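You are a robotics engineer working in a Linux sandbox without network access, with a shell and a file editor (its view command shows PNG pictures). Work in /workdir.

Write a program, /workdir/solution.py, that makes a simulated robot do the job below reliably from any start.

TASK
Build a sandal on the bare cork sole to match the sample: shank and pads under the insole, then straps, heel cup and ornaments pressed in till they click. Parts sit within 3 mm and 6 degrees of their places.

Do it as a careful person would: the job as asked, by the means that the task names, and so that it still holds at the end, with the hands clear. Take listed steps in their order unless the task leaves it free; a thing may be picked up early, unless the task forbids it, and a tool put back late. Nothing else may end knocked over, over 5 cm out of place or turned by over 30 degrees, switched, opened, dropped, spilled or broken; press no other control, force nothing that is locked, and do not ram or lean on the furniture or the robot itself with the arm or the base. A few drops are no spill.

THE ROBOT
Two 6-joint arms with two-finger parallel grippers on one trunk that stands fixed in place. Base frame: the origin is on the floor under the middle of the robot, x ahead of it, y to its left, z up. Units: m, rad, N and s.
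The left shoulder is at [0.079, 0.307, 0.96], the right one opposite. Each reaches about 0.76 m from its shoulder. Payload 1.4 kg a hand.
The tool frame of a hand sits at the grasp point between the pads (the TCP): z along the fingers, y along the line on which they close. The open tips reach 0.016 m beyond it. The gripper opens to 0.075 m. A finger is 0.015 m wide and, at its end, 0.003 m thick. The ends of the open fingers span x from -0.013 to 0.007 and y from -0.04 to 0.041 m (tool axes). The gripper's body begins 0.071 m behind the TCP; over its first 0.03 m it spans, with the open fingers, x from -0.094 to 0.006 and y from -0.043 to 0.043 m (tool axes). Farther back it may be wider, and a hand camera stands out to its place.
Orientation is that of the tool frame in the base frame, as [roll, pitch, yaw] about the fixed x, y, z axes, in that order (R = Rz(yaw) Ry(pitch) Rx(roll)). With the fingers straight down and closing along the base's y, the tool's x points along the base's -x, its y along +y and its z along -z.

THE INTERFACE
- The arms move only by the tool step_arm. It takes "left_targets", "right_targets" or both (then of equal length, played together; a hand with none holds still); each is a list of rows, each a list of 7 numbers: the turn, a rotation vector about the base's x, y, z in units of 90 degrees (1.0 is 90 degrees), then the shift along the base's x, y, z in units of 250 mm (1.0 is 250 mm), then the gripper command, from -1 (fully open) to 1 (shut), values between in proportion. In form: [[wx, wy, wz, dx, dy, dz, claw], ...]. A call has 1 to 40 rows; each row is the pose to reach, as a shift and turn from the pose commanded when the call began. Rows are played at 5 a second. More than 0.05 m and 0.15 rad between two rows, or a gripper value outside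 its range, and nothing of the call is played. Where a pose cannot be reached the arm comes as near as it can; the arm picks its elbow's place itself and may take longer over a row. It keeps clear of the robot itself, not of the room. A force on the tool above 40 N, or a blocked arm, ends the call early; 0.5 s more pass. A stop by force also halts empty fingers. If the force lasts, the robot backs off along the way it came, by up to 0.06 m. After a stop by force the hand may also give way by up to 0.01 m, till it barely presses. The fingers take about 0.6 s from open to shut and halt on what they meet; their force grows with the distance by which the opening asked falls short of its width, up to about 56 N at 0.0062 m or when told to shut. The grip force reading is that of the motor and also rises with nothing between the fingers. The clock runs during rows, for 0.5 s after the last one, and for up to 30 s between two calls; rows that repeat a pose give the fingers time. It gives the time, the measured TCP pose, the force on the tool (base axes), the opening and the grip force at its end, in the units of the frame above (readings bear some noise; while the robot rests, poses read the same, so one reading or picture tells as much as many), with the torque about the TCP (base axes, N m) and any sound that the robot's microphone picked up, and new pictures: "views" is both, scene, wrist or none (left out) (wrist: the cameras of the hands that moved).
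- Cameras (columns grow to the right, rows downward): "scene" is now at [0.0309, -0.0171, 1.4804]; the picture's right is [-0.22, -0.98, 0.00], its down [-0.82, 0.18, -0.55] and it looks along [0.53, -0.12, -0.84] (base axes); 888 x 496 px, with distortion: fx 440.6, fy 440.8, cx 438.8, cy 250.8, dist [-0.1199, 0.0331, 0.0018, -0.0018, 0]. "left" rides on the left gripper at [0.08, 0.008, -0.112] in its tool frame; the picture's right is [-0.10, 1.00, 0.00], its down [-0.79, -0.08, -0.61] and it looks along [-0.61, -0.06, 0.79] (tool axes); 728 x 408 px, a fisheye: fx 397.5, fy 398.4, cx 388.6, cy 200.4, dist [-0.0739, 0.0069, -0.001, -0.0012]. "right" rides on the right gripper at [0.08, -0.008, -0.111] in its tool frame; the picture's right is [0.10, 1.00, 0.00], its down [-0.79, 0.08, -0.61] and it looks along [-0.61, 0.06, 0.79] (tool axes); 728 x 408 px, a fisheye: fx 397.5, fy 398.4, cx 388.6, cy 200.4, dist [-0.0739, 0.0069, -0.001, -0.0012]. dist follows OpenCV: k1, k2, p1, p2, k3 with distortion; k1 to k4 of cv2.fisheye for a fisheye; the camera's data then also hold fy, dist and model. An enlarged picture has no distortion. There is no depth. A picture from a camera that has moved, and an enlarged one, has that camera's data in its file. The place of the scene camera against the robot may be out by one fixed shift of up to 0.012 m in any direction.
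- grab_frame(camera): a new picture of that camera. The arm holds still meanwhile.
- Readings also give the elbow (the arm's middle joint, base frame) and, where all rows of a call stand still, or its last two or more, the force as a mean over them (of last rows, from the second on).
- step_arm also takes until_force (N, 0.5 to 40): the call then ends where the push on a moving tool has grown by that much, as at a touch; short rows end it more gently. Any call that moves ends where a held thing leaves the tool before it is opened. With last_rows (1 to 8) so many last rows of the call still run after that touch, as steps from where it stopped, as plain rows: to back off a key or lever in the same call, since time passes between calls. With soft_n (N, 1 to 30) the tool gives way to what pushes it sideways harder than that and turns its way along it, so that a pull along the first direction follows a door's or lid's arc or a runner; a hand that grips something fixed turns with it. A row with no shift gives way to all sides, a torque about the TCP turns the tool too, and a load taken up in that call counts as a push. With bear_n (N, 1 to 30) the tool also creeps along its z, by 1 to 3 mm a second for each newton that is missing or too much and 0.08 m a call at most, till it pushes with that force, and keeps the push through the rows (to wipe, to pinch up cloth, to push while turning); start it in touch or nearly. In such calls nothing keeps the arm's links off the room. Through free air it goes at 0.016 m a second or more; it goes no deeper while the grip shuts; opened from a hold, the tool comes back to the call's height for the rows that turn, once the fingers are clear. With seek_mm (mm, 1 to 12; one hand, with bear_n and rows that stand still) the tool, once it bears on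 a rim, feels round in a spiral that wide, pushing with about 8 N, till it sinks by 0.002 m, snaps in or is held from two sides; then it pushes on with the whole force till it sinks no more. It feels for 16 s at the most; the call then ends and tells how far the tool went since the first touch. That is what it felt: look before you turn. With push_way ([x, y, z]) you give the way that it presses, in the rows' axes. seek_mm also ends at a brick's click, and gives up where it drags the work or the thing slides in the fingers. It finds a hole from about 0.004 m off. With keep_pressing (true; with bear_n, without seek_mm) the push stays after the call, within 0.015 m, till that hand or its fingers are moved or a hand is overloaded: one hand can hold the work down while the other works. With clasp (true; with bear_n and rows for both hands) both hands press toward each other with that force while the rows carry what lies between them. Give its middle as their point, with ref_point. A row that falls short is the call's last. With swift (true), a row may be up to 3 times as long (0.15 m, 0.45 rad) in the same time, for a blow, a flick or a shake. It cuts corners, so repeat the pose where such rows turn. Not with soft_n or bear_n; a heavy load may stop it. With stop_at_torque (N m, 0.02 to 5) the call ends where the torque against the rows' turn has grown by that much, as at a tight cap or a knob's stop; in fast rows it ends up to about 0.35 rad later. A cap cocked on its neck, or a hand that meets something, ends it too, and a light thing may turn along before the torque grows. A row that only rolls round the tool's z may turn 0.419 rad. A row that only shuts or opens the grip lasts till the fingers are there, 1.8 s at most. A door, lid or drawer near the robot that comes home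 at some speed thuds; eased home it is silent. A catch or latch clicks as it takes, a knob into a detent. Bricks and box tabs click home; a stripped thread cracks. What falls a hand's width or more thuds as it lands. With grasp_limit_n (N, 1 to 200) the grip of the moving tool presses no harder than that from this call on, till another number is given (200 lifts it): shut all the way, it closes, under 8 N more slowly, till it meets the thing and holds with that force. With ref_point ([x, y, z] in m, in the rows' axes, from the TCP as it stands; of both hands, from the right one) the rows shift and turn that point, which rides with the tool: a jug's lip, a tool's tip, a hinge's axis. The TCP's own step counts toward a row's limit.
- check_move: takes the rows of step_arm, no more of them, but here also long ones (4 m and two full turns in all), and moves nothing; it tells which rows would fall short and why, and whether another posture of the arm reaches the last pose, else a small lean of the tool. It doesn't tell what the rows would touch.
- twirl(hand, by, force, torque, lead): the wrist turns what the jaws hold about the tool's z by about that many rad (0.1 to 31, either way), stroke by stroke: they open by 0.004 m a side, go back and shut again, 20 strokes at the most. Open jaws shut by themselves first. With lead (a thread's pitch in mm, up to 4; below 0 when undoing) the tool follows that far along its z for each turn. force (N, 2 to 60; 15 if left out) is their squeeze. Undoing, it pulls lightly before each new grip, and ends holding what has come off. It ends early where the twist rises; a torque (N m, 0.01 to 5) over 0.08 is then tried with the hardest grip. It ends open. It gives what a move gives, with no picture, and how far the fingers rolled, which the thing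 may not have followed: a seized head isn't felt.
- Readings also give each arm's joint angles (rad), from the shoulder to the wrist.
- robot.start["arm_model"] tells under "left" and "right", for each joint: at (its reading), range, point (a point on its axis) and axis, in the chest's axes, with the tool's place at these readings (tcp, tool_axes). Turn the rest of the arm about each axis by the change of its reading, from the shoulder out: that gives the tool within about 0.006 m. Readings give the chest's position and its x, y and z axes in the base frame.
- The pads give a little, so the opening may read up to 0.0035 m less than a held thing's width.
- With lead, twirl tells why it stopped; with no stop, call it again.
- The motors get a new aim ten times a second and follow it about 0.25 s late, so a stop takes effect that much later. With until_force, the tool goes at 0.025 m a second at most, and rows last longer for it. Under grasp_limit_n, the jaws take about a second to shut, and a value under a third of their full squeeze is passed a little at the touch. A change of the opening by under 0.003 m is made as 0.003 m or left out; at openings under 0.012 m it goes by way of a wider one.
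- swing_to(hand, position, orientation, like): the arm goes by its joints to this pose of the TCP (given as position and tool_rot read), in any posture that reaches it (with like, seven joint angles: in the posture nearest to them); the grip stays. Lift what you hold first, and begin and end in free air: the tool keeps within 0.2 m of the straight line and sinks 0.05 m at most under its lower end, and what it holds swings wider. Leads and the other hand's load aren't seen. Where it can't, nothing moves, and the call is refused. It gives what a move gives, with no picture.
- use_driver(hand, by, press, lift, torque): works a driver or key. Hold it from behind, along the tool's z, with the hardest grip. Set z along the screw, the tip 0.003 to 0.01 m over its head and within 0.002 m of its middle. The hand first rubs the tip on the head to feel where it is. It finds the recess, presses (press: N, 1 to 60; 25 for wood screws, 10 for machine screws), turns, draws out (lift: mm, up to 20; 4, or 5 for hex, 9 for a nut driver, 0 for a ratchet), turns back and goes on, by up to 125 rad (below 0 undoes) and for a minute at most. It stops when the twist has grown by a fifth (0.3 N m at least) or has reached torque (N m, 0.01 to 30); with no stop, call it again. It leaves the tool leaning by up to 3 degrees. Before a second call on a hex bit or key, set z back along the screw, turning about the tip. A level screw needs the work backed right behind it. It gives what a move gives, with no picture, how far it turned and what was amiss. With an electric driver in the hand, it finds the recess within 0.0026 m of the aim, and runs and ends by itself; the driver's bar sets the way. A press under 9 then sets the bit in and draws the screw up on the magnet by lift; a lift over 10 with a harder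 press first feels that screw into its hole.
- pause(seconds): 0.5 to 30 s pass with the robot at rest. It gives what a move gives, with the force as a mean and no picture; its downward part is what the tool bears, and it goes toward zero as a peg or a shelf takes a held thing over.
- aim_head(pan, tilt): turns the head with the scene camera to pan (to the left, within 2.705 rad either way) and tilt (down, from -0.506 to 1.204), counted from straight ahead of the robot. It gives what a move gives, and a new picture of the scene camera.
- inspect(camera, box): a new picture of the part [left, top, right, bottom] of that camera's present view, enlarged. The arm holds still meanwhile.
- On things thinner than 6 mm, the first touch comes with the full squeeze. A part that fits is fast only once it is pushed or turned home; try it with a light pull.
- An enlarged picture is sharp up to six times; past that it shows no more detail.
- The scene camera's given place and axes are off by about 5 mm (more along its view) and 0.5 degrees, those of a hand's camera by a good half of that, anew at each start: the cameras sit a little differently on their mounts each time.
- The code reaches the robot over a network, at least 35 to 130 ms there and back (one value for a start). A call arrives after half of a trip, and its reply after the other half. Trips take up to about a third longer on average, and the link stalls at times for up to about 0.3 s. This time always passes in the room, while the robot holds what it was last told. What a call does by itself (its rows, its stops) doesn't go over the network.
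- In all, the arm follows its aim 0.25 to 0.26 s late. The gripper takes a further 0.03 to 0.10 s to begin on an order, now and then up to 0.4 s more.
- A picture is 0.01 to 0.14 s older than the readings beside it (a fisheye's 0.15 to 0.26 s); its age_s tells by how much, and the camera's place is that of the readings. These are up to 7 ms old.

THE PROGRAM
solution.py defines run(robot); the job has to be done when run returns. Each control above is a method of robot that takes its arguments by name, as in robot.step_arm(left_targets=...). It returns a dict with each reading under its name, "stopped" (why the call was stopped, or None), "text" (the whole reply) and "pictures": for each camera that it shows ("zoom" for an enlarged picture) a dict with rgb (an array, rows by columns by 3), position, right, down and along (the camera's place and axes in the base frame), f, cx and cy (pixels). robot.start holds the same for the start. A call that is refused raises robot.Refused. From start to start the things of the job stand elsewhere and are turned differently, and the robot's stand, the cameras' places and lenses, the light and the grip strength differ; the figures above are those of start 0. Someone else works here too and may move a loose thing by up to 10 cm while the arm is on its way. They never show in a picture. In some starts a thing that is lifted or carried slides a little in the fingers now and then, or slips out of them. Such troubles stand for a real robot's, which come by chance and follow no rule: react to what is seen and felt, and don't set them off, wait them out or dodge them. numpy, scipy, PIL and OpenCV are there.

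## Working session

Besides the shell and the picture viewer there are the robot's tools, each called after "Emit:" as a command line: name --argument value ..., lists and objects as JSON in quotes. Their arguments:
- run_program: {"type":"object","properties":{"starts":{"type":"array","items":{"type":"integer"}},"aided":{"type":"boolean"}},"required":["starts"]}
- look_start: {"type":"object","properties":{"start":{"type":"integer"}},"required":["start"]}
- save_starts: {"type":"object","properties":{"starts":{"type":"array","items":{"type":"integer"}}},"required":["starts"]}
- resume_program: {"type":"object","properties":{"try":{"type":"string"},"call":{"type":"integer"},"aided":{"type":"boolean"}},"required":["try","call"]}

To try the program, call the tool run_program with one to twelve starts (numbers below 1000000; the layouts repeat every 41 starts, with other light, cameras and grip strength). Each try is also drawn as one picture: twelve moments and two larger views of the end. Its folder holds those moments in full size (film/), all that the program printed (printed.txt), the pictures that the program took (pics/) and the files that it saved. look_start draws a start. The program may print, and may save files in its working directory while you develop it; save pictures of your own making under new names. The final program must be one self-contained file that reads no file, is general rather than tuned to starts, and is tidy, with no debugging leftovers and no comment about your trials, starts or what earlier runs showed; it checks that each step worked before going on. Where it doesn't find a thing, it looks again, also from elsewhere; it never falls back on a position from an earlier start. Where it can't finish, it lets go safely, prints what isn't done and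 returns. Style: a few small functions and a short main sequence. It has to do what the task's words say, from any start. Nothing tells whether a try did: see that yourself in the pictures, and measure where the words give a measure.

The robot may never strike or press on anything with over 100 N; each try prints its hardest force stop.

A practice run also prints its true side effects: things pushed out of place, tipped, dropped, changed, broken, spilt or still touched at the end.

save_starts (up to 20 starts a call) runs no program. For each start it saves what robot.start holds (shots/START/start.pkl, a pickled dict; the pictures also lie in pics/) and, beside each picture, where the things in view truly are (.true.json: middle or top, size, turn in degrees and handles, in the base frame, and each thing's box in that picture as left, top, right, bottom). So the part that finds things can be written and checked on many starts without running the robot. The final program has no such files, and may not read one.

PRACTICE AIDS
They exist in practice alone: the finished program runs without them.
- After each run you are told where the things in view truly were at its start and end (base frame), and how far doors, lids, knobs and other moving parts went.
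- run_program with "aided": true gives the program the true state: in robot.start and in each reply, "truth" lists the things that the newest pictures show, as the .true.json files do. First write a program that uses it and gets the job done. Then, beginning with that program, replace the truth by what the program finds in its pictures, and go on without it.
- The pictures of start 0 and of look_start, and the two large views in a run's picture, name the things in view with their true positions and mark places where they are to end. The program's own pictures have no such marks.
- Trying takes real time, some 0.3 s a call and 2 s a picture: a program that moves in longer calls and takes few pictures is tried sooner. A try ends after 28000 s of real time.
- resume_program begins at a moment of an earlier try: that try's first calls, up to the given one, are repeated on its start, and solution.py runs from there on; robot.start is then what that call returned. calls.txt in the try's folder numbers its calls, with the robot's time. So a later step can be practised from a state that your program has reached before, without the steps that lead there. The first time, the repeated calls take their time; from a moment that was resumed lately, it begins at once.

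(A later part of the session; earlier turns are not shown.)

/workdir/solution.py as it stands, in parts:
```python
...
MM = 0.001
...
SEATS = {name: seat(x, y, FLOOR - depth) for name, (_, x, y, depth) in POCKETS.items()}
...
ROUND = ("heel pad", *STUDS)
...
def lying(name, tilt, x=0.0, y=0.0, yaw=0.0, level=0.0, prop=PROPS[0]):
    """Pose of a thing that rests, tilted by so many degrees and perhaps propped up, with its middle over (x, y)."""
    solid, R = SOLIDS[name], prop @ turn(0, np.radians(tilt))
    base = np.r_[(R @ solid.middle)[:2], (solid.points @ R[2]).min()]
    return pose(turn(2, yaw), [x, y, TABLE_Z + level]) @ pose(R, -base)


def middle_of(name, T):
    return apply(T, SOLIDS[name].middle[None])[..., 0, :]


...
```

Emit:
run_program --starts '[303,328,329,330,331,332,333,334,335,336,337]'

```text
start 303: the program ran to its end; ended at 1126 s after 593 calls; force stops 0; side effects: none; picture: runs/098_start303/film.png
truly, at the start (base frame, m): cork sole middle [0.35, 0.057, 0.757], turned 176.0 degrees; shoe shank middle [0.482, 0.245, 0.755], turned -163.0 degrees; heel pad middle [0.194, 0.158, 0.744], turned -179.0 degrees; forefoot pad middle [0.434, 0.426, 0.744], turned -85.0 degrees; leather insole middle [0.259, 0.328, 0.756], turned -171.0 degrees; heel cup middle [0.36, -0.152, 0.763], turned 23.0 degrees; toe strap middle [0.232, 0.035, 0.749], turned 139.0 degrees; wide strap middle [0.266, -0.393, 0.757], turned -81.0 degrees; instep strap middle [0.195, -0.344, 0.753], turned -84.0 degrees; small dome stud middle [0.496, -0.129, 0.747], turned -62.0 degrees; sandal buckle middle [0.386, -0.236, 0.762], turned -175.0 degrees; large dome stud middle [0.357, -0.331, 0.747], turned -62.0 degrees; ornament stand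 middle [0.348, -0.239, 0.749], turned -85.0 degrees; insole rest middle [0.26, 0.329, 0.747], turned -81.0 degrees; shank block middle [0.482, 0.245, 0.746], turned -73.0 degrees; vacuum flask middle [0.3, -0.72, 1.086], turned 0.0 degrees
truly, at the end (base frame, m): cork sole middle [0.35, 0.057, 0.757], turned 176.0 degrees; shoe shank middle [0.353, 0.075, 0.768], turned 176.0 degrees; heel pad middle [0.357, 0.147, 0.766], turned -168.0 degrees; forefoot pad middle [0.345, 0.004, 0.766], turned 176.0 degrees; leather insole middle [0.35, 0.057, 0.773], turned 176.0 degrees; heel cup middle [0.358, 0.156, 0.793], turned 176.0 degrees; toe strap middle [0.342, -0.016, 0.782], turned -4.0 degrees; wide strap middle [0.349, 0.027, 0.791], turned -4.0 degrees; instep strap middle [0.353, 0.079, 0.802], turned 176.0 degrees; small dome stud middle [0.342, -0.016, 0.802], turned -65.0 degrees; sandal buckle middle [0.349, 0.027, 0.818], turned 175.0 degrees; large dome stud middle [0.353, 0.079, 0.842], turned -164.0 degrees; insole rest middle [0.26, 0.329, 0.747], turned -81.0 degrees; vacuum flask middle [0.3, -0.72, 1.086], turned 0.0 degrees; ornament stand middle [0.348, -0.239, 0.749], turned -85.0 degrees
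wide strap: it slipped out of the fingers

start 328: the program ran to its end; ended at 1351 s after 684 calls; force stops 0; side effects: none; picture: runs/098_start328/film.png
truly, at the start (base frame, m): cork sole middle [0.569, -0.141, 0.757], turned -180.0 degrees; shoe shank middle [0.586, 0.181, 0.755], turned -157.0 degrees; heel pad middle [0.698, 0.248, 0.744], turned 167.0 degrees; forefoot pad middle [0.513, 0.262, 0.744], turned -31.0 degrees; leather insole middle [0.44, 0.148, 0.756], turned 174.0 degrees; heel cup middle [0.467, -0.15, 0.763], turned 0.0 degrees; toe strap middle [0.549, -0.358, 0.749], turned 146.0 degrees; wide strap middle [0.453, -0.045, 0.757], turned -147.0 degrees; instep strap middle [0.441, -0.559, 0.753], turned 77.0 degrees; small dome stud middle [0.449, -0.228, 0.747], turned 29.0 degrees; sandal buckle middle [0.673, -0.518, 0.762], turned 172.0 degrees; large dome stud middle [0.617, -0.432, 0.747], turned -72.0 degrees; insole rest middle [0.441, 0.15, 0.747], turned -96.0 degrees; shank block middle [0.586, 0.181, 0.746], turned -67.0 degrees
truly, at the end (base frame, m): cork sole middle [0.565, -0.143, 0.757], turned -179.0 degrees; heel pad middle [0.564, -0.053, 0.766], turned 137.0 degrees; leather insole middle [0.566, -0.143, 0.773], turned -179.0 degrees; heel cup middle [0.564, -0.044, 0.793], turned -178.0 degrees; toe strap middle [0.565, -0.217, 0.782], turned -178.0 degrees; wide strap middle [0.568, -0.173, 0.791], turned 1.0 degrees; instep strap middle [0.567, -0.121, 0.802], turned -179.0 degrees; small dome stud middle [0.565, -0.217, 0.802], turned 16.0 degrees; sandal buckle middle [0.568, -0.173, 0.818], turned -179.0 degrees; large dome stud middle [0.567, -0.121, 0.842], turned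 -57.0 degrees
buckle: something is in the way of the fingers

start 329: the program ran to its end; ended at 1025 s after 543 calls; force stops 0; side effects: none; picture: runs/098_start329/film.png
truly, at the start (base frame, m): cork sole middle [0.469, -0.041, 0.757], turned -180.0 degrees; shoe shank middle [0.551, 0.269, 0.755], turned 153.0 degrees; heel pad middle [0.648, 0.252, 0.744], turned 70.0 degrees; forefoot pad middle [0.463, 0.159, 0.744], turned -9.0 degrees; leather insole middle [0.344, 0.203, 0.756], turned 174.0 degrees; heel cup middle [0.467, -0.251, 0.763], turned 175.0 degrees; toe strap middle [0.341, -0.083, 0.749], turned 13.0 degrees; wide strap middle [0.309, -0.253, 0.757], turned -78.0 degrees; instep strap middle [0.621, -0.466, 0.753], turned -133.0 degrees; small dome stud middle [0.367, -0.228, 0.747], turned -10.0 degrees; sandal buckle middle [0.601, -0.367, 0.762], turned 178.0 degrees; large dome stud middle [0.514, -0.439, 0.747], turned -109.0 degrees; insole rest middle [0.344, 0.204, 0.747], turned -96.0 degrees; shank block middle [0.551, 0.269, 0.746], turned -117.0 degrees; finished sandal middle [0.614, 0.021, 0.795], turned 174.0 degrees; ornament stand middle [0.564, -0.366, 0.749], turned -92.0 degrees
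truly, at the end (base frame, m): cork sole middle [0.471, -0.041, 0.757], turned 180.0 degrees; forefoot pad middle [0.47, -0.095, 0.766], turned 179.0 degrees; leather insole middle [0.47, -0.041, 0.773], turned 180.0 degrees; heel cup middle [0.472, 0.059, 0.793], turned -180.0 degrees; toe strap middle [0.468, -0.115, 0.782], turned 0.0 degrees; wide strap middle [0.472, -0.071, 0.791], turned 180.0 degrees; instep strap middle [0.473, -0.019, 0.802], turned 180.0 degrees; small dome stud middle [0.468, -0.115, 0.802], turned -11.0 degrees; sandal buckle middle [0.472, -0.071, 0.818], turned 180.0 degrees; large dome stud middle [0.473, -0.019, 0.842], turned -49.0 degrees; insole rest middle [0.344, 0.204, 0.747], turned -96.0 degrees

start 330: the program ran to its end; ended at 1022 s after 532 calls; force stops 0; side effects: none; picture: runs/098_start330/film.png
truly, at the start (base frame, m): cork sole middle [0.478, -0.024, 0.757], turned 179.0 degrees; shoe shank middle [0.438, 0.174, 0.755], turned -159.0 degrees; heel pad middle [0.45, 0.319, 0.744], turned 146.0 degrees; forefoot pad middle [0.529, 0.254, 0.744], turned 40.0 degrees; leather insole middle [0.325, 0.26, 0.756], turned -180.0 degrees; heel cup middle [0.606, -0.389, 0.763], turned -66.0 degrees; toe strap middle [0.359, -0.134, 0.749], turned -34.0 degrees; wide strap middle [0.354, 0.066, 0.757], turned -39.0 degrees; instep strap middle [0.413, -0.44, 0.753], turned 21.0 degrees; small dome stud middle [0.468, -0.43, 0.747], turned -154.0 degrees; sandal buckle middle [0.52, -0.277, 0.762], turned 153.0 degrees; large dome stud middle [0.315, -0.318, 0.747], turned -25.0 degrees; ornament stand middle [0.486, -0.26, 0.749], turned -117.0 degrees; insole rest middle [0.325,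 0.262, 0.747], turned -90.0 degrees; shank block middle [0.438, 0.174, 0.746], turned -69.0 degrees; sample sign middle [0.64, -0.205, 0.765], turned -90.0 degrees
truly, at the end (base frame, m): cork sole middle [0.478, -0.025, 0.757], turned 179.0 degrees; shoe shank middle [0.48, -0.008, 0.768], turned 179.0 degrees; heel pad middle [0.48, 0.065, 0.766], turned 157.0 degrees; leather insole middle [0.478, -0.025, 0.773], turned 179.0 degrees; heel cup middle [0.481, 0.075, 0.793], turned 178.0 degrees; toe strap middle [0.473, -0.098, 0.782], turned -1.0 degrees; wide strap middle [0.478, -0.055, 0.791], turned -2.0 degrees; instep strap middle [0.48, -0.003, 0.802], turned 179.0 degrees; small dome stud middle [0.473, -0.098, 0.802], turned -141.0 degrees; sandal buckle middle [0.478, -0.055, 0.818], turned 178.0 degrees; large dome stud middle [0.48, -0.003, 0.842], turned 76.0 degrees; insole rest middle [0.325, 0.262, 0.747], turned -90.0 degrees

start 331: the program ran to its end; ended at 1360 s after 664 calls; force stops 0; side effects: none; picture: runs/098_start331/film.png
truly, at the start (base frame, m): cork sole middle [0.476, 0.166, 0.757], turned 178.0 degrees; shoe shank middle [0.53, 0.484, 0.755], turned -173.0 degrees; heel pad middle [0.478, 0.376, 0.744], turned -152.0 degrees; forefoot pad middle [0.651, 0.325, 0.744], turned 135.0 degrees; leather insole middle [0.33, 0.388, 0.756], turned 178.0 degrees; heel cup middle [0.504, -0.032, 0.763], turned 7.0 degrees; toe strap middle [0.355, 0.108, 0.749], turned 164.0 degrees; wide strap middle [0.356, 0.201, 0.757], turned -176.0 degrees; instep strap middle [0.398, -0.244, 0.753], turned -48.0 degrees; small dome stud middle [0.503, -0.273, 0.747], turned -101.0 degrees; sandal buckle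 middle [0.515, -0.116, 0.762], turned -171.0 degrees; large dome stud middle [0.333, -0.119, 0.747], turned -137.0 degrees; vacuum flask middle [0.4, -0.62, 1.086], turned 0.0 degrees; insole rest middle [0.331, 0.389, 0.747], turned -92.0 degrees; finished sandal middle [0.603, 0.153, 0.795], turned 179.0 degrees; mug middle [0.36, -0.78, 1.007], turned 150.0 degrees
truly, at the end (base frame, m): cork sole middle [0.476, 0.167, 0.757], turned 177.0 degrees; shoe shank middle [0.478, 0.184, 0.768], turned -3.0 degrees; heel pad middle [0.482, 0.257, 0.766], turned -149.0 degrees; forefoot pad middle [0.472, 0.114, 0.766], turned 177.0 degrees; leather insole middle [0.477, 0.167, 0.773], turned 177.0 degrees; heel cup middle [0.482, 0.267, 0.793], turned 176.0 degrees; toe strap middle [0.47, 0.094, 0.782], turned 177.0 degrees; wide strap middle [0.476, 0.137, 0.791], turned 177.0 degrees; instep strap middle [0.479, 0.189, 0.802], turned 177.0 degrees; small dome stud middle [0.47, 0.094, 0.802], turned -104.0 degrees; sandal buckle middle [0.476, 0.137, 0.818], turned 177.0 degrees; large dome stud middle [0.479, 0.189, 0.842], turned -82.0 degrees; vacuum flask middle [0.4, -0.62, 1.086], turned 0.0 degrees; insole rest middle [0.331, 0.389, 0.747], turned -92.0 degrees; flask cup middle [0.4, -0.62, 1.192], turned 0.0 degrees
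shank: something is in the way of the fingers
shank: the fingers missed the shank

start 332: the program ran to its end; ended at 1193 s after 594 calls; force stops 0; side effects: none; picture: runs/098_start332/film.png
truly, at the start (base frame, m): cork sole middle [0.468, 0.121, 0.757], turned -179.0 degrees; shoe shank middle [0.535, 0.368, 0.755], turned -179.0 degrees; heel pad middle [0.629, 0.344, 0.744], turned 153.0 degrees; forefoot pad middle [0.362, 0.176, 0.744], turned -10.0 degrees; leather insole middle [0.36, 0.393, 0.756], turned 176.0 degrees; heel cup middle [0.5, -0.072, 0.763], turned -67.0 degrees; toe strap middle [0.367, -0.145, 0.749], turned 89.0 degrees; wide strap middle [0.342, 0.011, 0.757], turned 39.0 degrees; instep strap middle [0.647, -0.28, 0.753], turned -4.0 degrees; small dome stud middle [0.418, -0.058, 0.747], turned -82.0 degrees; sandal buckle middle [0.548, -0.251, 0.762], turned -157.0 degrees; large dome stud middle [0.4, -0.24, 0.747], turned 87.0 degrees; vacuum flask middle [0.4, -0.67, 1.086], turned 0.0 degrees; flask cup middle [0.4, -0.67, 1.192], turned 0.0 degrees; insole rest middle [0.361, 0.394, 0.747], turned -94.0 degrees; finished sandal middle [0.59, 0.118, 0.795], turned -179.0 degrees
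truly, at the end (base frame, m): cork sole middle [0.466, 0.121, 0.757], turned -178.0 degrees; shoe shank middle [0.467, 0.139, 0.768], turned 2.0 degrees; forefoot pad middle [0.468, 0.068, 0.766], turned 1.0 degrees; leather insole middle [0.467, 0.121, 0.773], turned -178.0 degrees; heel cup middle [0.464, 0.221, 0.793], turned -178.0 degrees; toe strap middle [0.466, 0.047, 0.782], turned -178.0 degrees; wide strap middle [0.469, 0.091, 0.791], turned -178.0 degrees; instep strap middle [0.468, 0.143, 0.802], turned -178.0 degrees; small dome stud middle [0.466, 0.047, 0.802], turned -33.0 degrees; sandal buckle middle [0.469, 0.091, 0.818], turned 2.0 degrees; large dome stud middle [0.468, 0.143, 0.842], turned 174.0 degrees; insole rest middle [0.361, 0.394, 0.747], turned -94.0 degrees; vacuum flask middle [0.4, -0.67, 1.086], turned 0.0 degrees; flask cup middle [0.4, -0.67, 1.192], turned 0.0 degrees

start 333: the program ran to its end; ended at 1013 s after 539 calls; force stops 0; side effects: none; picture: runs/098_start333/film.png
truly, at the start (base frame, m): cork sole middle [0.469, -0.091, 0.757], turned -180.0 degrees; shoe shank middle [0.462, 0.169, 0.755], turned -174.0 degrees; heel pad middle [0.553, 0.22, 0.744], turned -76.0 degrees; forefoot pad middle [0.371, 0.332, 0.744], turned 178.0 degrees; leather insole middle [0.36, 0.187, 0.756], turned 175.0 degrees; heel cup middle [0.56, -0.279, 0.763], turned 119.0 degrees; toe strap middle [0.368, -0.093, 0.749], turned -60.0 degrees; wide strap middle [0.494, -0.562, 0.757], turned 99.0 degrees; instep strap middle [0.416, -0.358, 0.753], turned 154.0 degrees; small dome stud middle [0.334, -0.505, 0.747], turned -56.0 degrees; sandal buckle middle [0.633, -0.394, 0.762], turned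 179.0 degrees; large dome stud middle [0.323, -0.469, 0.747], turned -7.0 degrees; insole rest middle [0.361, 0.188, 0.747], turned -95.0 degrees; shank block middle [0.462, 0.169, 0.746], turned -84.0 degrees; ornament stand middle [0.595, -0.394, 0.749], turned -91.0 degrees; sample sign middle [0.64, -0.305, 0.765], turned -90.0 degrees
truly, at the end (base frame, m): cork sole middle [0.469, -0.091, 0.757], turned 180.0 degrees; shoe shank middle [0.471, -0.074, 0.768], turned 180.0 degrees; forefoot pad middle [0.468, -0.145, 0.766], turned 0.0 degrees; leather insole middle [0.469, -0.091, 0.773], turned -180.0 degrees; heel cup middle [0.47, 0.009, 0.793], turned 180.0 degrees; toe strap middle [0.466, -0.165, 0.782], turned 0.0 degrees; wide strap middle [0.47, -0.121, 0.791], turned 180.0 degrees; instep strap middle [0.471, -0.069, 0.802], turned 180.0 degrees; small dome stud middle [0.466, -0.165, 0.802], turned 4.0 degrees; sandal buckle middle [0.47, -0.121, 0.818], turned 180.0 degrees; large dome stud middle [0.471, -0.069, 0.842], turned 98.0 degrees; insole rest middle [0.361, 0.188, 0.747], turned -95.0 degrees

start 334: the program ran to its end; ended at 1086 s after 557 calls; force stops 0; side effects: none; picture: runs/098_start334/film.png
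truly, at the start (base frame, m): cork sole middle [0.48, 0.275, 0.757], turned -178.0 degrees; shoe shank middle [0.511, 0.541, 0.755], turned -153.0 degrees; heel pad middle [0.357, 0.368, 0.744], turned 175.0 degrees; forefoot pad middle [0.373, 0.425, 0.744], turned -1.0 degrees; leather insole middle [0.364, 0.585, 0.756], turned -173.0 degrees; heel cup middle [0.381, 0.234, 0.763], turned 89.0 degrees; toe strap middle [0.554, -0.221, 0.749], turned -86.0 degrees; wide strap middle [0.559, 0.023, 0.757], turned -83.0 degrees; instep strap middle [0.317, -0.178, 0.753], turned -97.0 degrees; small dome stud middle [0.532, -0.15, 0.747], turned 81.0 degrees; sandal buckle middle [0.455, 0.003, 0.762], turned 178.0 degrees; large dome stud middle [0.391, -0.146, 0.747], turned -155.0 degrees; vacuum flask middle [0.4, -0.52, 1.086], turned 0.0 degrees; mug middle [0.36, -0.68, 1.007], turned 150.0 degrees; ornament stand middle [0.417, 0.004, 0.749], turned -92.0 degrees; top tool chest drawer middle [0.367, -0.75, 0.872], slid to 0.0 (shut 0.0, open 0.375)
truly, at the end (base frame, m): cork sole middle [0.479, 0.274, 0.757], turned -178.0 degrees; shoe shank middle [0.48, 0.292, 0.768], turned -178.0 degrees; heel pad middle [0.477, 0.364, 0.766], turned -10.0 degrees; forefoot pad middle [0.481, 0.221, 0.766], turned 1.0 degrees; leather insole middle [0.479, 0.275, 0.773], turned -178.0 degrees; heel cup middle [0.477, 0.374, 0.793], turned -178.0 degrees; toe strap middle [0.479, 0.2, 0.782], turned -178.0 degrees; wide strap middle [0.482, 0.245, 0.791], turned 2.0 degrees; instep strap middle [0.481, 0.297, 0.802], turned 2.0 degrees; small dome stud middle [0.479, 0.2, 0.802], turned 118.0 degrees; sandal buckle middle [0.482, 0.245, 0.818], turned -178.0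 degrees; large dome stud middle [0.481, 0.297, 0.842], turned -95.0 degrees; vacuum flask middle [0.4, -0.52, 1.086], turned 0.0 degrees; flask cup middle [0.4, -0.52, 1.192], turned 0.0 degrees; mug middle [0.36, -0.68, 1.007], turned 150.0 degrees; insole rest middle [0.364, 0.586, 0.747], turned -83.0 degrees
truly, parts that move: top tool chest drawer slides from 0 (shut) to 375 (open) mm: 0 at the start, 0 to 0 on the way, 0 at the end

start 335: the program ran to its end; ended at 1062 s after 552 calls; force stops 0; side effects: none; picture: runs/098_start335/film.png
truly, at the start (base frame, m): cork sole middle [0.476, 0.107, 0.757], turned -178.0 degrees; shoe shank middle [0.553, 0.379, 0.755], turned -177.0 degrees; heel pad middle [0.627, 0.329, 0.744], turned 88.0 degrees; forefoot pad middle [0.304, 0.172, 0.744], turned 118.0 degrees; leather insole middle [0.352, 0.347, 0.756], turned -180.0 degrees; heel cup middle [0.307, -0.165, 0.763], turned -61.0 degrees; toe strap middle [0.372, 0.03, 0.749], turned 75.0 degrees; wide strap middle [0.587, -0.372, 0.757], turned -69.0 degrees; instep strap middle [0.446, -0.422, 0.753], turned -94.0 degrees; small dome stud middle [0.373, -0.052, 0.747], turned -19.0 degrees; sandal buckle middle [0.526, -0.252, 0.762], turned 170.0 degrees; large dome stud middle [0.431, -0.193, 0.747], turned -151.0 degrees; insole rest middle [0.353, 0.349, 0.747], turned -90.0 degrees; vacuum flask middle [0.4, -0.72, 1.086], turned 0.0 degrees; shank block middle [0.553, 0.379, 0.746], turned -87.0 degrees; ornament stand middle [0.489, -0.246, 0.749], turned -100.0 degrees
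truly, at the end (base frame, m): cork sole middle [0.475, 0.107, 0.757], turned -178.0 degrees; shoe shank middle [0.476, 0.125, 0.768], turned 2.0 degrees; heel pad middle [0.472, 0.197, 0.766], turned 121.0 degrees; forefoot pad middle [0.476, 0.053, 0.766], turned -178.0 degrees; leather insole middle [0.475, 0.107, 0.773], turned -178.0 degrees; heel cup middle [0.472, 0.207, 0.793], turned -178.0 degrees; toe strap middle [0.475, 0.033, 0.782], turned -178.0 degrees; wide strap middle [0.477, 0.077, 0.791], turned -178.0 degrees; instep strap middle [0.476, 0.129, 0.802], turned -178.0 degrees; small dome stud middle [0.475, 0.033, 0.802], turned 60.0 degrees; sandal buckle middle [0.477, 0.077, 0.818], turned -178.0 degrees; large dome stud middle [0.476, 0.129, 0.842], turned -86.0 degrees; insole rest middle [0.353, 0.349, 0.747], turned -90.0 degrees; vacuum flask middle [0.4, -0.72, 1.086], turned 0.0 degrees; flask cup middle [0.4, -0.72, 1.192], turned 0.0 degrees
heel cup: it slipped out of the fingers

start 336: the program ran to its end; ended at 1091 s after 607 calls; force stops 0; side effects: none; picture: runs/098_start336/film.png
truly, at the start (base frame, m): cork sole middle [0.364, -0.126, 0.757], turned 178.0 degrees; shoe shank middle [0.432, 0.22, 0.755], turned -146.0 degrees; heel pad middle [0.26, -0.044, 0.744], turned -38.0 degrees; forefoot pad middle [0.491, 0.126, 0.744], turned 156.0 degrees; leather insole middle [0.246, 0.225, 0.756], turned 173.0 degrees; heel cup middle [0.388, -0.317, 0.763], turned 48.0 degrees; toe strap middle [0.236, -0.181, 0.749], turned 24.0 degrees; wide strap middle [0.258, -0.308, 0.767], turned -161.0 degrees; instep strap middle [0.249, -0.423, 0.753], turned 154.0 degrees; small dome stud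 middle [0.494, -0.323, 0.747], turned -82.0 degrees; sandal buckle middle [0.508, -0.42, 0.762], turned -151.0 degrees; large dome stud middle [0.37, -0.476, 0.747], turned 27.0 degrees; insole rest middle [0.247, 0.226, 0.747], turned -97.0 degrees; sample sign middle [0.54, -0.305, 0.765], turned -90.0 degrees; finished sandal middle [0.507, -0.061, 0.795], turned 171.0 degrees; shank block middle [0.432, 0.22, 0.746], turned -56.0 degrees
truly, at the end (base frame, m): cork sole middle [0.364, -0.127, 0.757], turned 178.0 degrees; shoe shank middle [0.366, -0.109, 0.768], turned 178.0 degrees; heel pad middle [0.368, -0.036, 0.766], turned -139.0 degrees; forefoot pad middle [0.363, -0.18, 0.766], turned -2.0 degrees; leather insole middle [0.364, -0.127, 0.773], turned 178.0 degrees; heel cup middle [0.369, -0.027, 0.793], turned 178.0 degrees; toe strap middle [0.359, -0.2, 0.782], turned -2.0 degrees; wide strap middle [0.365, -0.157, 0.791], turned 178.0 degrees; instep strap middle [0.367, -0.105, 0.802], turned 178.0 degrees; small dome stud middle [0.359, -0.2, 0.802], turned 20.0 degrees; sandal buckle middle [0.365, -0.157, 0.818], turned 178.0 degrees; large dome stud middle [0.367, -0.105, 0.842], turned -7.0 degrees; insole rest middle [0.247, 0.226, 0.747], turned -97.0 degrees

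start 337: the program ran to its end; ended at 1449 s after 735 calls; force stops 0; side effects: none; picture: runs/098_start337/film.png
truly, at the start (base frame, m): cork sole middle [0.533, 0.033, 0.757], turned -177.0 degrees; shoe shank middle [0.507, 0.289, 0.755], turned 157.0 degrees; heel pad middle [0.678, 0.275, 0.744], turned 119.0 degrees; forefoot pad middle [0.605, 0.254, 0.744], turned -142.0 degrees; leather insole middle [0.409, 0.303, 0.756], turned 175.0 degrees; heel cup middle [0.402, -0.129, 0.763], turned -131.0 degrees; toe strap middle [0.423, 0.111, 0.749], turned 119.0 degrees; wide strap middle [0.569, -0.191, 0.757], turned 9.0 degrees; instep strap middle [0.435, -0.354, 0.753], turned 64.0 degrees; small dome stud middle [0.539, -0.245, 0.747], turned 114.0 degrees; sandal buckle middle [0.643, -0.371, 0.762], turned 141.0 degrees; large dome stud middle [0.49, -0.165, 0.747], turned 4.0 degrees; insole rest middle [0.41, 0.304, 0.747], turned -95.0 degrees; shank block middle [0.507, 0.289, 0.746], turned -113.0 degrees; finished sandal middle [0.662, 0.008, 0.795], turned -176.0 degrees; sample sign middle [0.69, -0.205, 0.765], turned -90.0 degrees
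truly, at the end (base frame, m): cork sole middle [0.524, -0.033, 0.757], turned -179.0 degrees; shoe shank middle [0.525, -0.016, 0.768], turned 1.0 degrees; heel pad middle [0.522, 0.058, 0.766], turned 91.0 degrees; forefoot pad middle [0.525, -0.087, 0.766], turned -179.0 degrees; leather insole middle [0.525, -0.033, 0.773], turned -179.0 degrees; heel cup middle [0.523, 0.067, 0.793], turned -179.0 degrees; toe strap middle [0.524, -0.107, 0.782], turned 2.0 degrees; wide strap middle [0.527, -0.062, 0.791], turned 2.0 degrees; instep strap middle [0.526, -0.01, 0.802], turned 1.0 degrees; small dome stud middle [0.524, -0.107, 0.802], turned 147.0 degrees; sandal buckle middle [0.527, -0.062, 0.818], turned -179.0 degrees; large dome stud middle [0.526, -0.01, 0.842], turned -9.0 degrees; insole rest middle [0.411, 0.304, 0.747], turned -94.0 degrees
insole: it slipped out of the fingers
insole: it slipped out of the fingers
insole: the insole is not held as it should be
instep strap: it slipped out of the fingers
heel cup: it slipped out of the fingers
heel cup: it slipped out of the fingers
```

```bash
cd /workdir; cmp solution.py runs/098_start337/solution.py && echo "solution.py is the tested file"; cat > /tmp/chk.py <<'EOF'
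import sys; sys.path.insert(0,'/workdir')
from solution import *
N=['shank','heel pad','forefoot pad','insole','heel cup','toe strap','wide strap','instep strap','small stud','buckle','large stud']
D={303:"350 57 176|353 75 176|357 147 0|345 4 176|350 57 176|358 156 176|342 -16 -4|349 27 -4|353 79 176|342 -16 0|349 27 175|353 79 0",
328:"565 -143 -179||564 -53 0||566 -143 -179|564 -44 -178|565 -217 -178|568 -173 1|567 -121 -179|565 -217 0|568 -173 -179|567 -121 0",
329:"471 -41 180|||470 -95 179|470 -41 180|472 59 180|468 -115 0|472 -71 180|473 -19 180|468 -115 0|472 -71 180|473 -19 0",
330:"478 -25 179|480 -8 179|480 65 0||478 -25 179|481 75 178|473 -98 -1|478 -55 -2|480 -3 179|473 -98 0|478 -55 178|480 -3 0",
331:"476 167 177|478 184 -3|482 257 0|472 114 177|477 167 177|482 267 176|470 94 177|476 137 177|479 189 177|470 94 0|476 137 177|479 189 0",
332:"466 121 -178|467 139 2||468 68 1|467 121 -178|464 221 -178|466 47 -178|469 91 -178|468 143 -178|466 47 0|469 91 2|468 143 0",
333:"469 -91 180|471 -74 180||468 -145 0|469 -91 180|470 9 180|466 -165 0|470 -121 180|471 -69 180|466 -165 0|470 -121 180|471 -69 0",
334:"479 274 -178|480 292 -178|477 364 0|481 221 1|479 275 -178|477 374 -178|479 200 -178|482 245 2|481 297 2|479 200 0|482 245 -178|481 297 0",
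335:"475 107 -178|476 125 2|472 197 0|476 53 -178|475 107 -178|472 207 -178|475 33 -178|477 77 -178|476 129 -178|475 33 0|477 77 -178|476 129 0",
336:"364 -127 178|366 -109 178|368 -36 0|363 -180 -2|364 -127 178|369 -27 178|359 -200 -2|365 -157 178|367 -105 178|359 -200 0|365 -157 178|367 -105 0",
337:"524 -33 -179|525 -16 1|522 58 0|525 -87 -179|525 -33 -179|523 67 -179|524 -107 2|527 -62 2|526 -10 1|524 -107 0|527 -62 -179|526 -10 0"}
for s,d in D.items():
    R=[np.array(r.split(),float) for r in d.split('|')]; S=lying('sole',0,*R[0][:2]*MM,np.radians(R[0][2]))
    e=[(np.linalg.norm(middle_of(n,S@SEATS[n])[:2]/MM-r[:2]),0 if n in ROUND else abs((r[2]-R[0][2]+90)%180-90)) for n,r in zip(N,R[1:]) if len(r)]
    print(s,np.max(e,0).round(1),'not listed:',[n for n,r in zip(N,R[1:]) if not len(r)])
EOF
python3 /tmp/chk.py
```

```text
solution.py is the tested file
303 [1.3 1. ] not listed: []
328 [1.1 1. ] not listed: ['shank', 'forefoot pad']
329 [1. 1.] not listed: ['shank', 'heel pad']
330 [1.8 1. ] not listed: ['forefoot pad']
331 [1.3 1. ] not listed: []
332 [1.2 1. ] not listed: ['heel pad']
333 [0.8 0. ] not listed: ['heel pad']
334 [1.2 1. ] not listed: []
335 [0.8 0. ] not listed: []
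336 [1.7 0. ] not listed: []
337 [1.4 1. ] not listed: []
```

View /workdir/runs/098_start337/film.png

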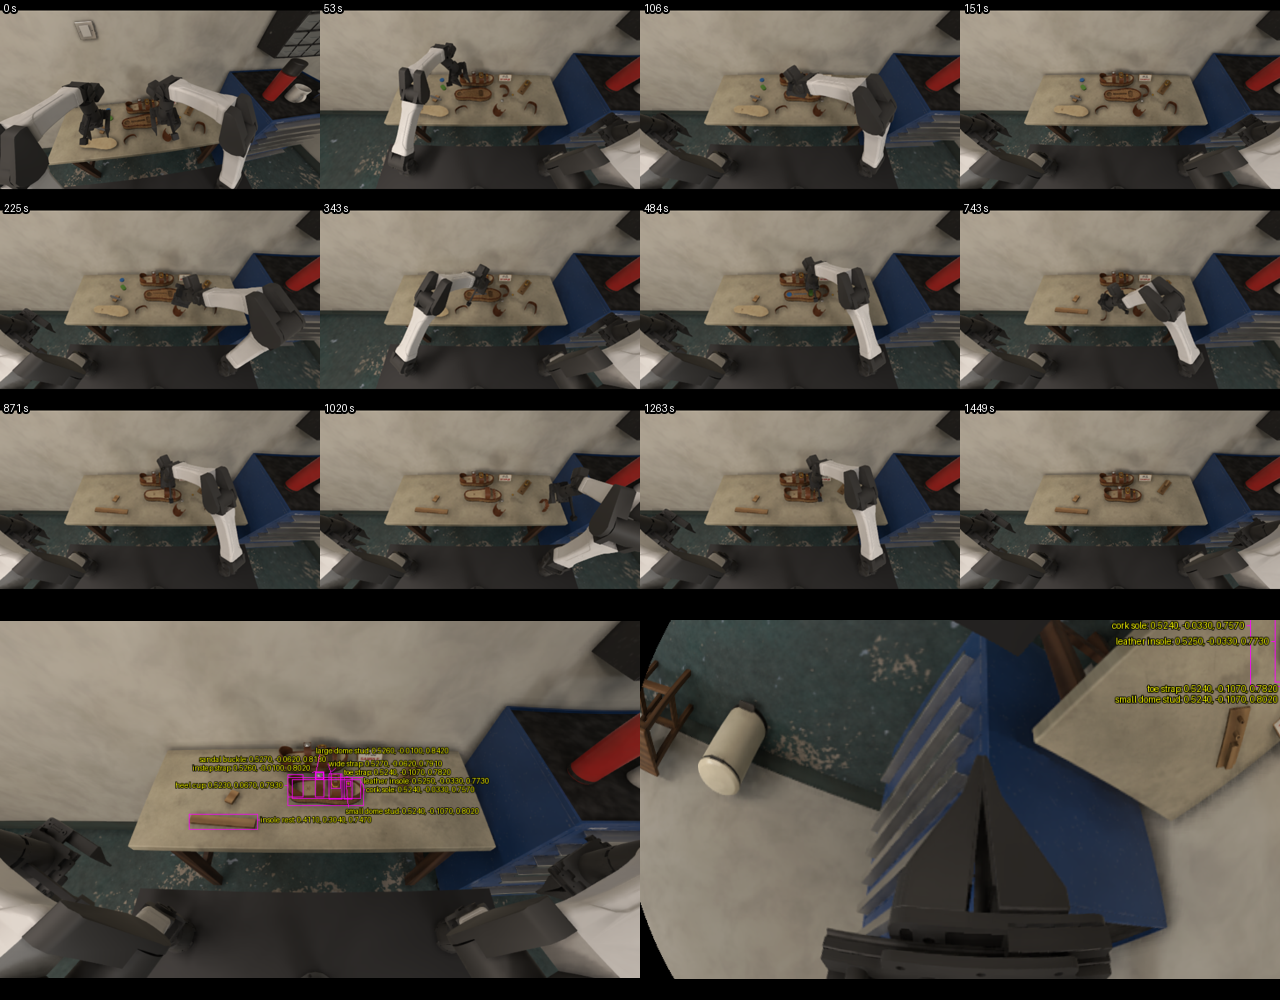

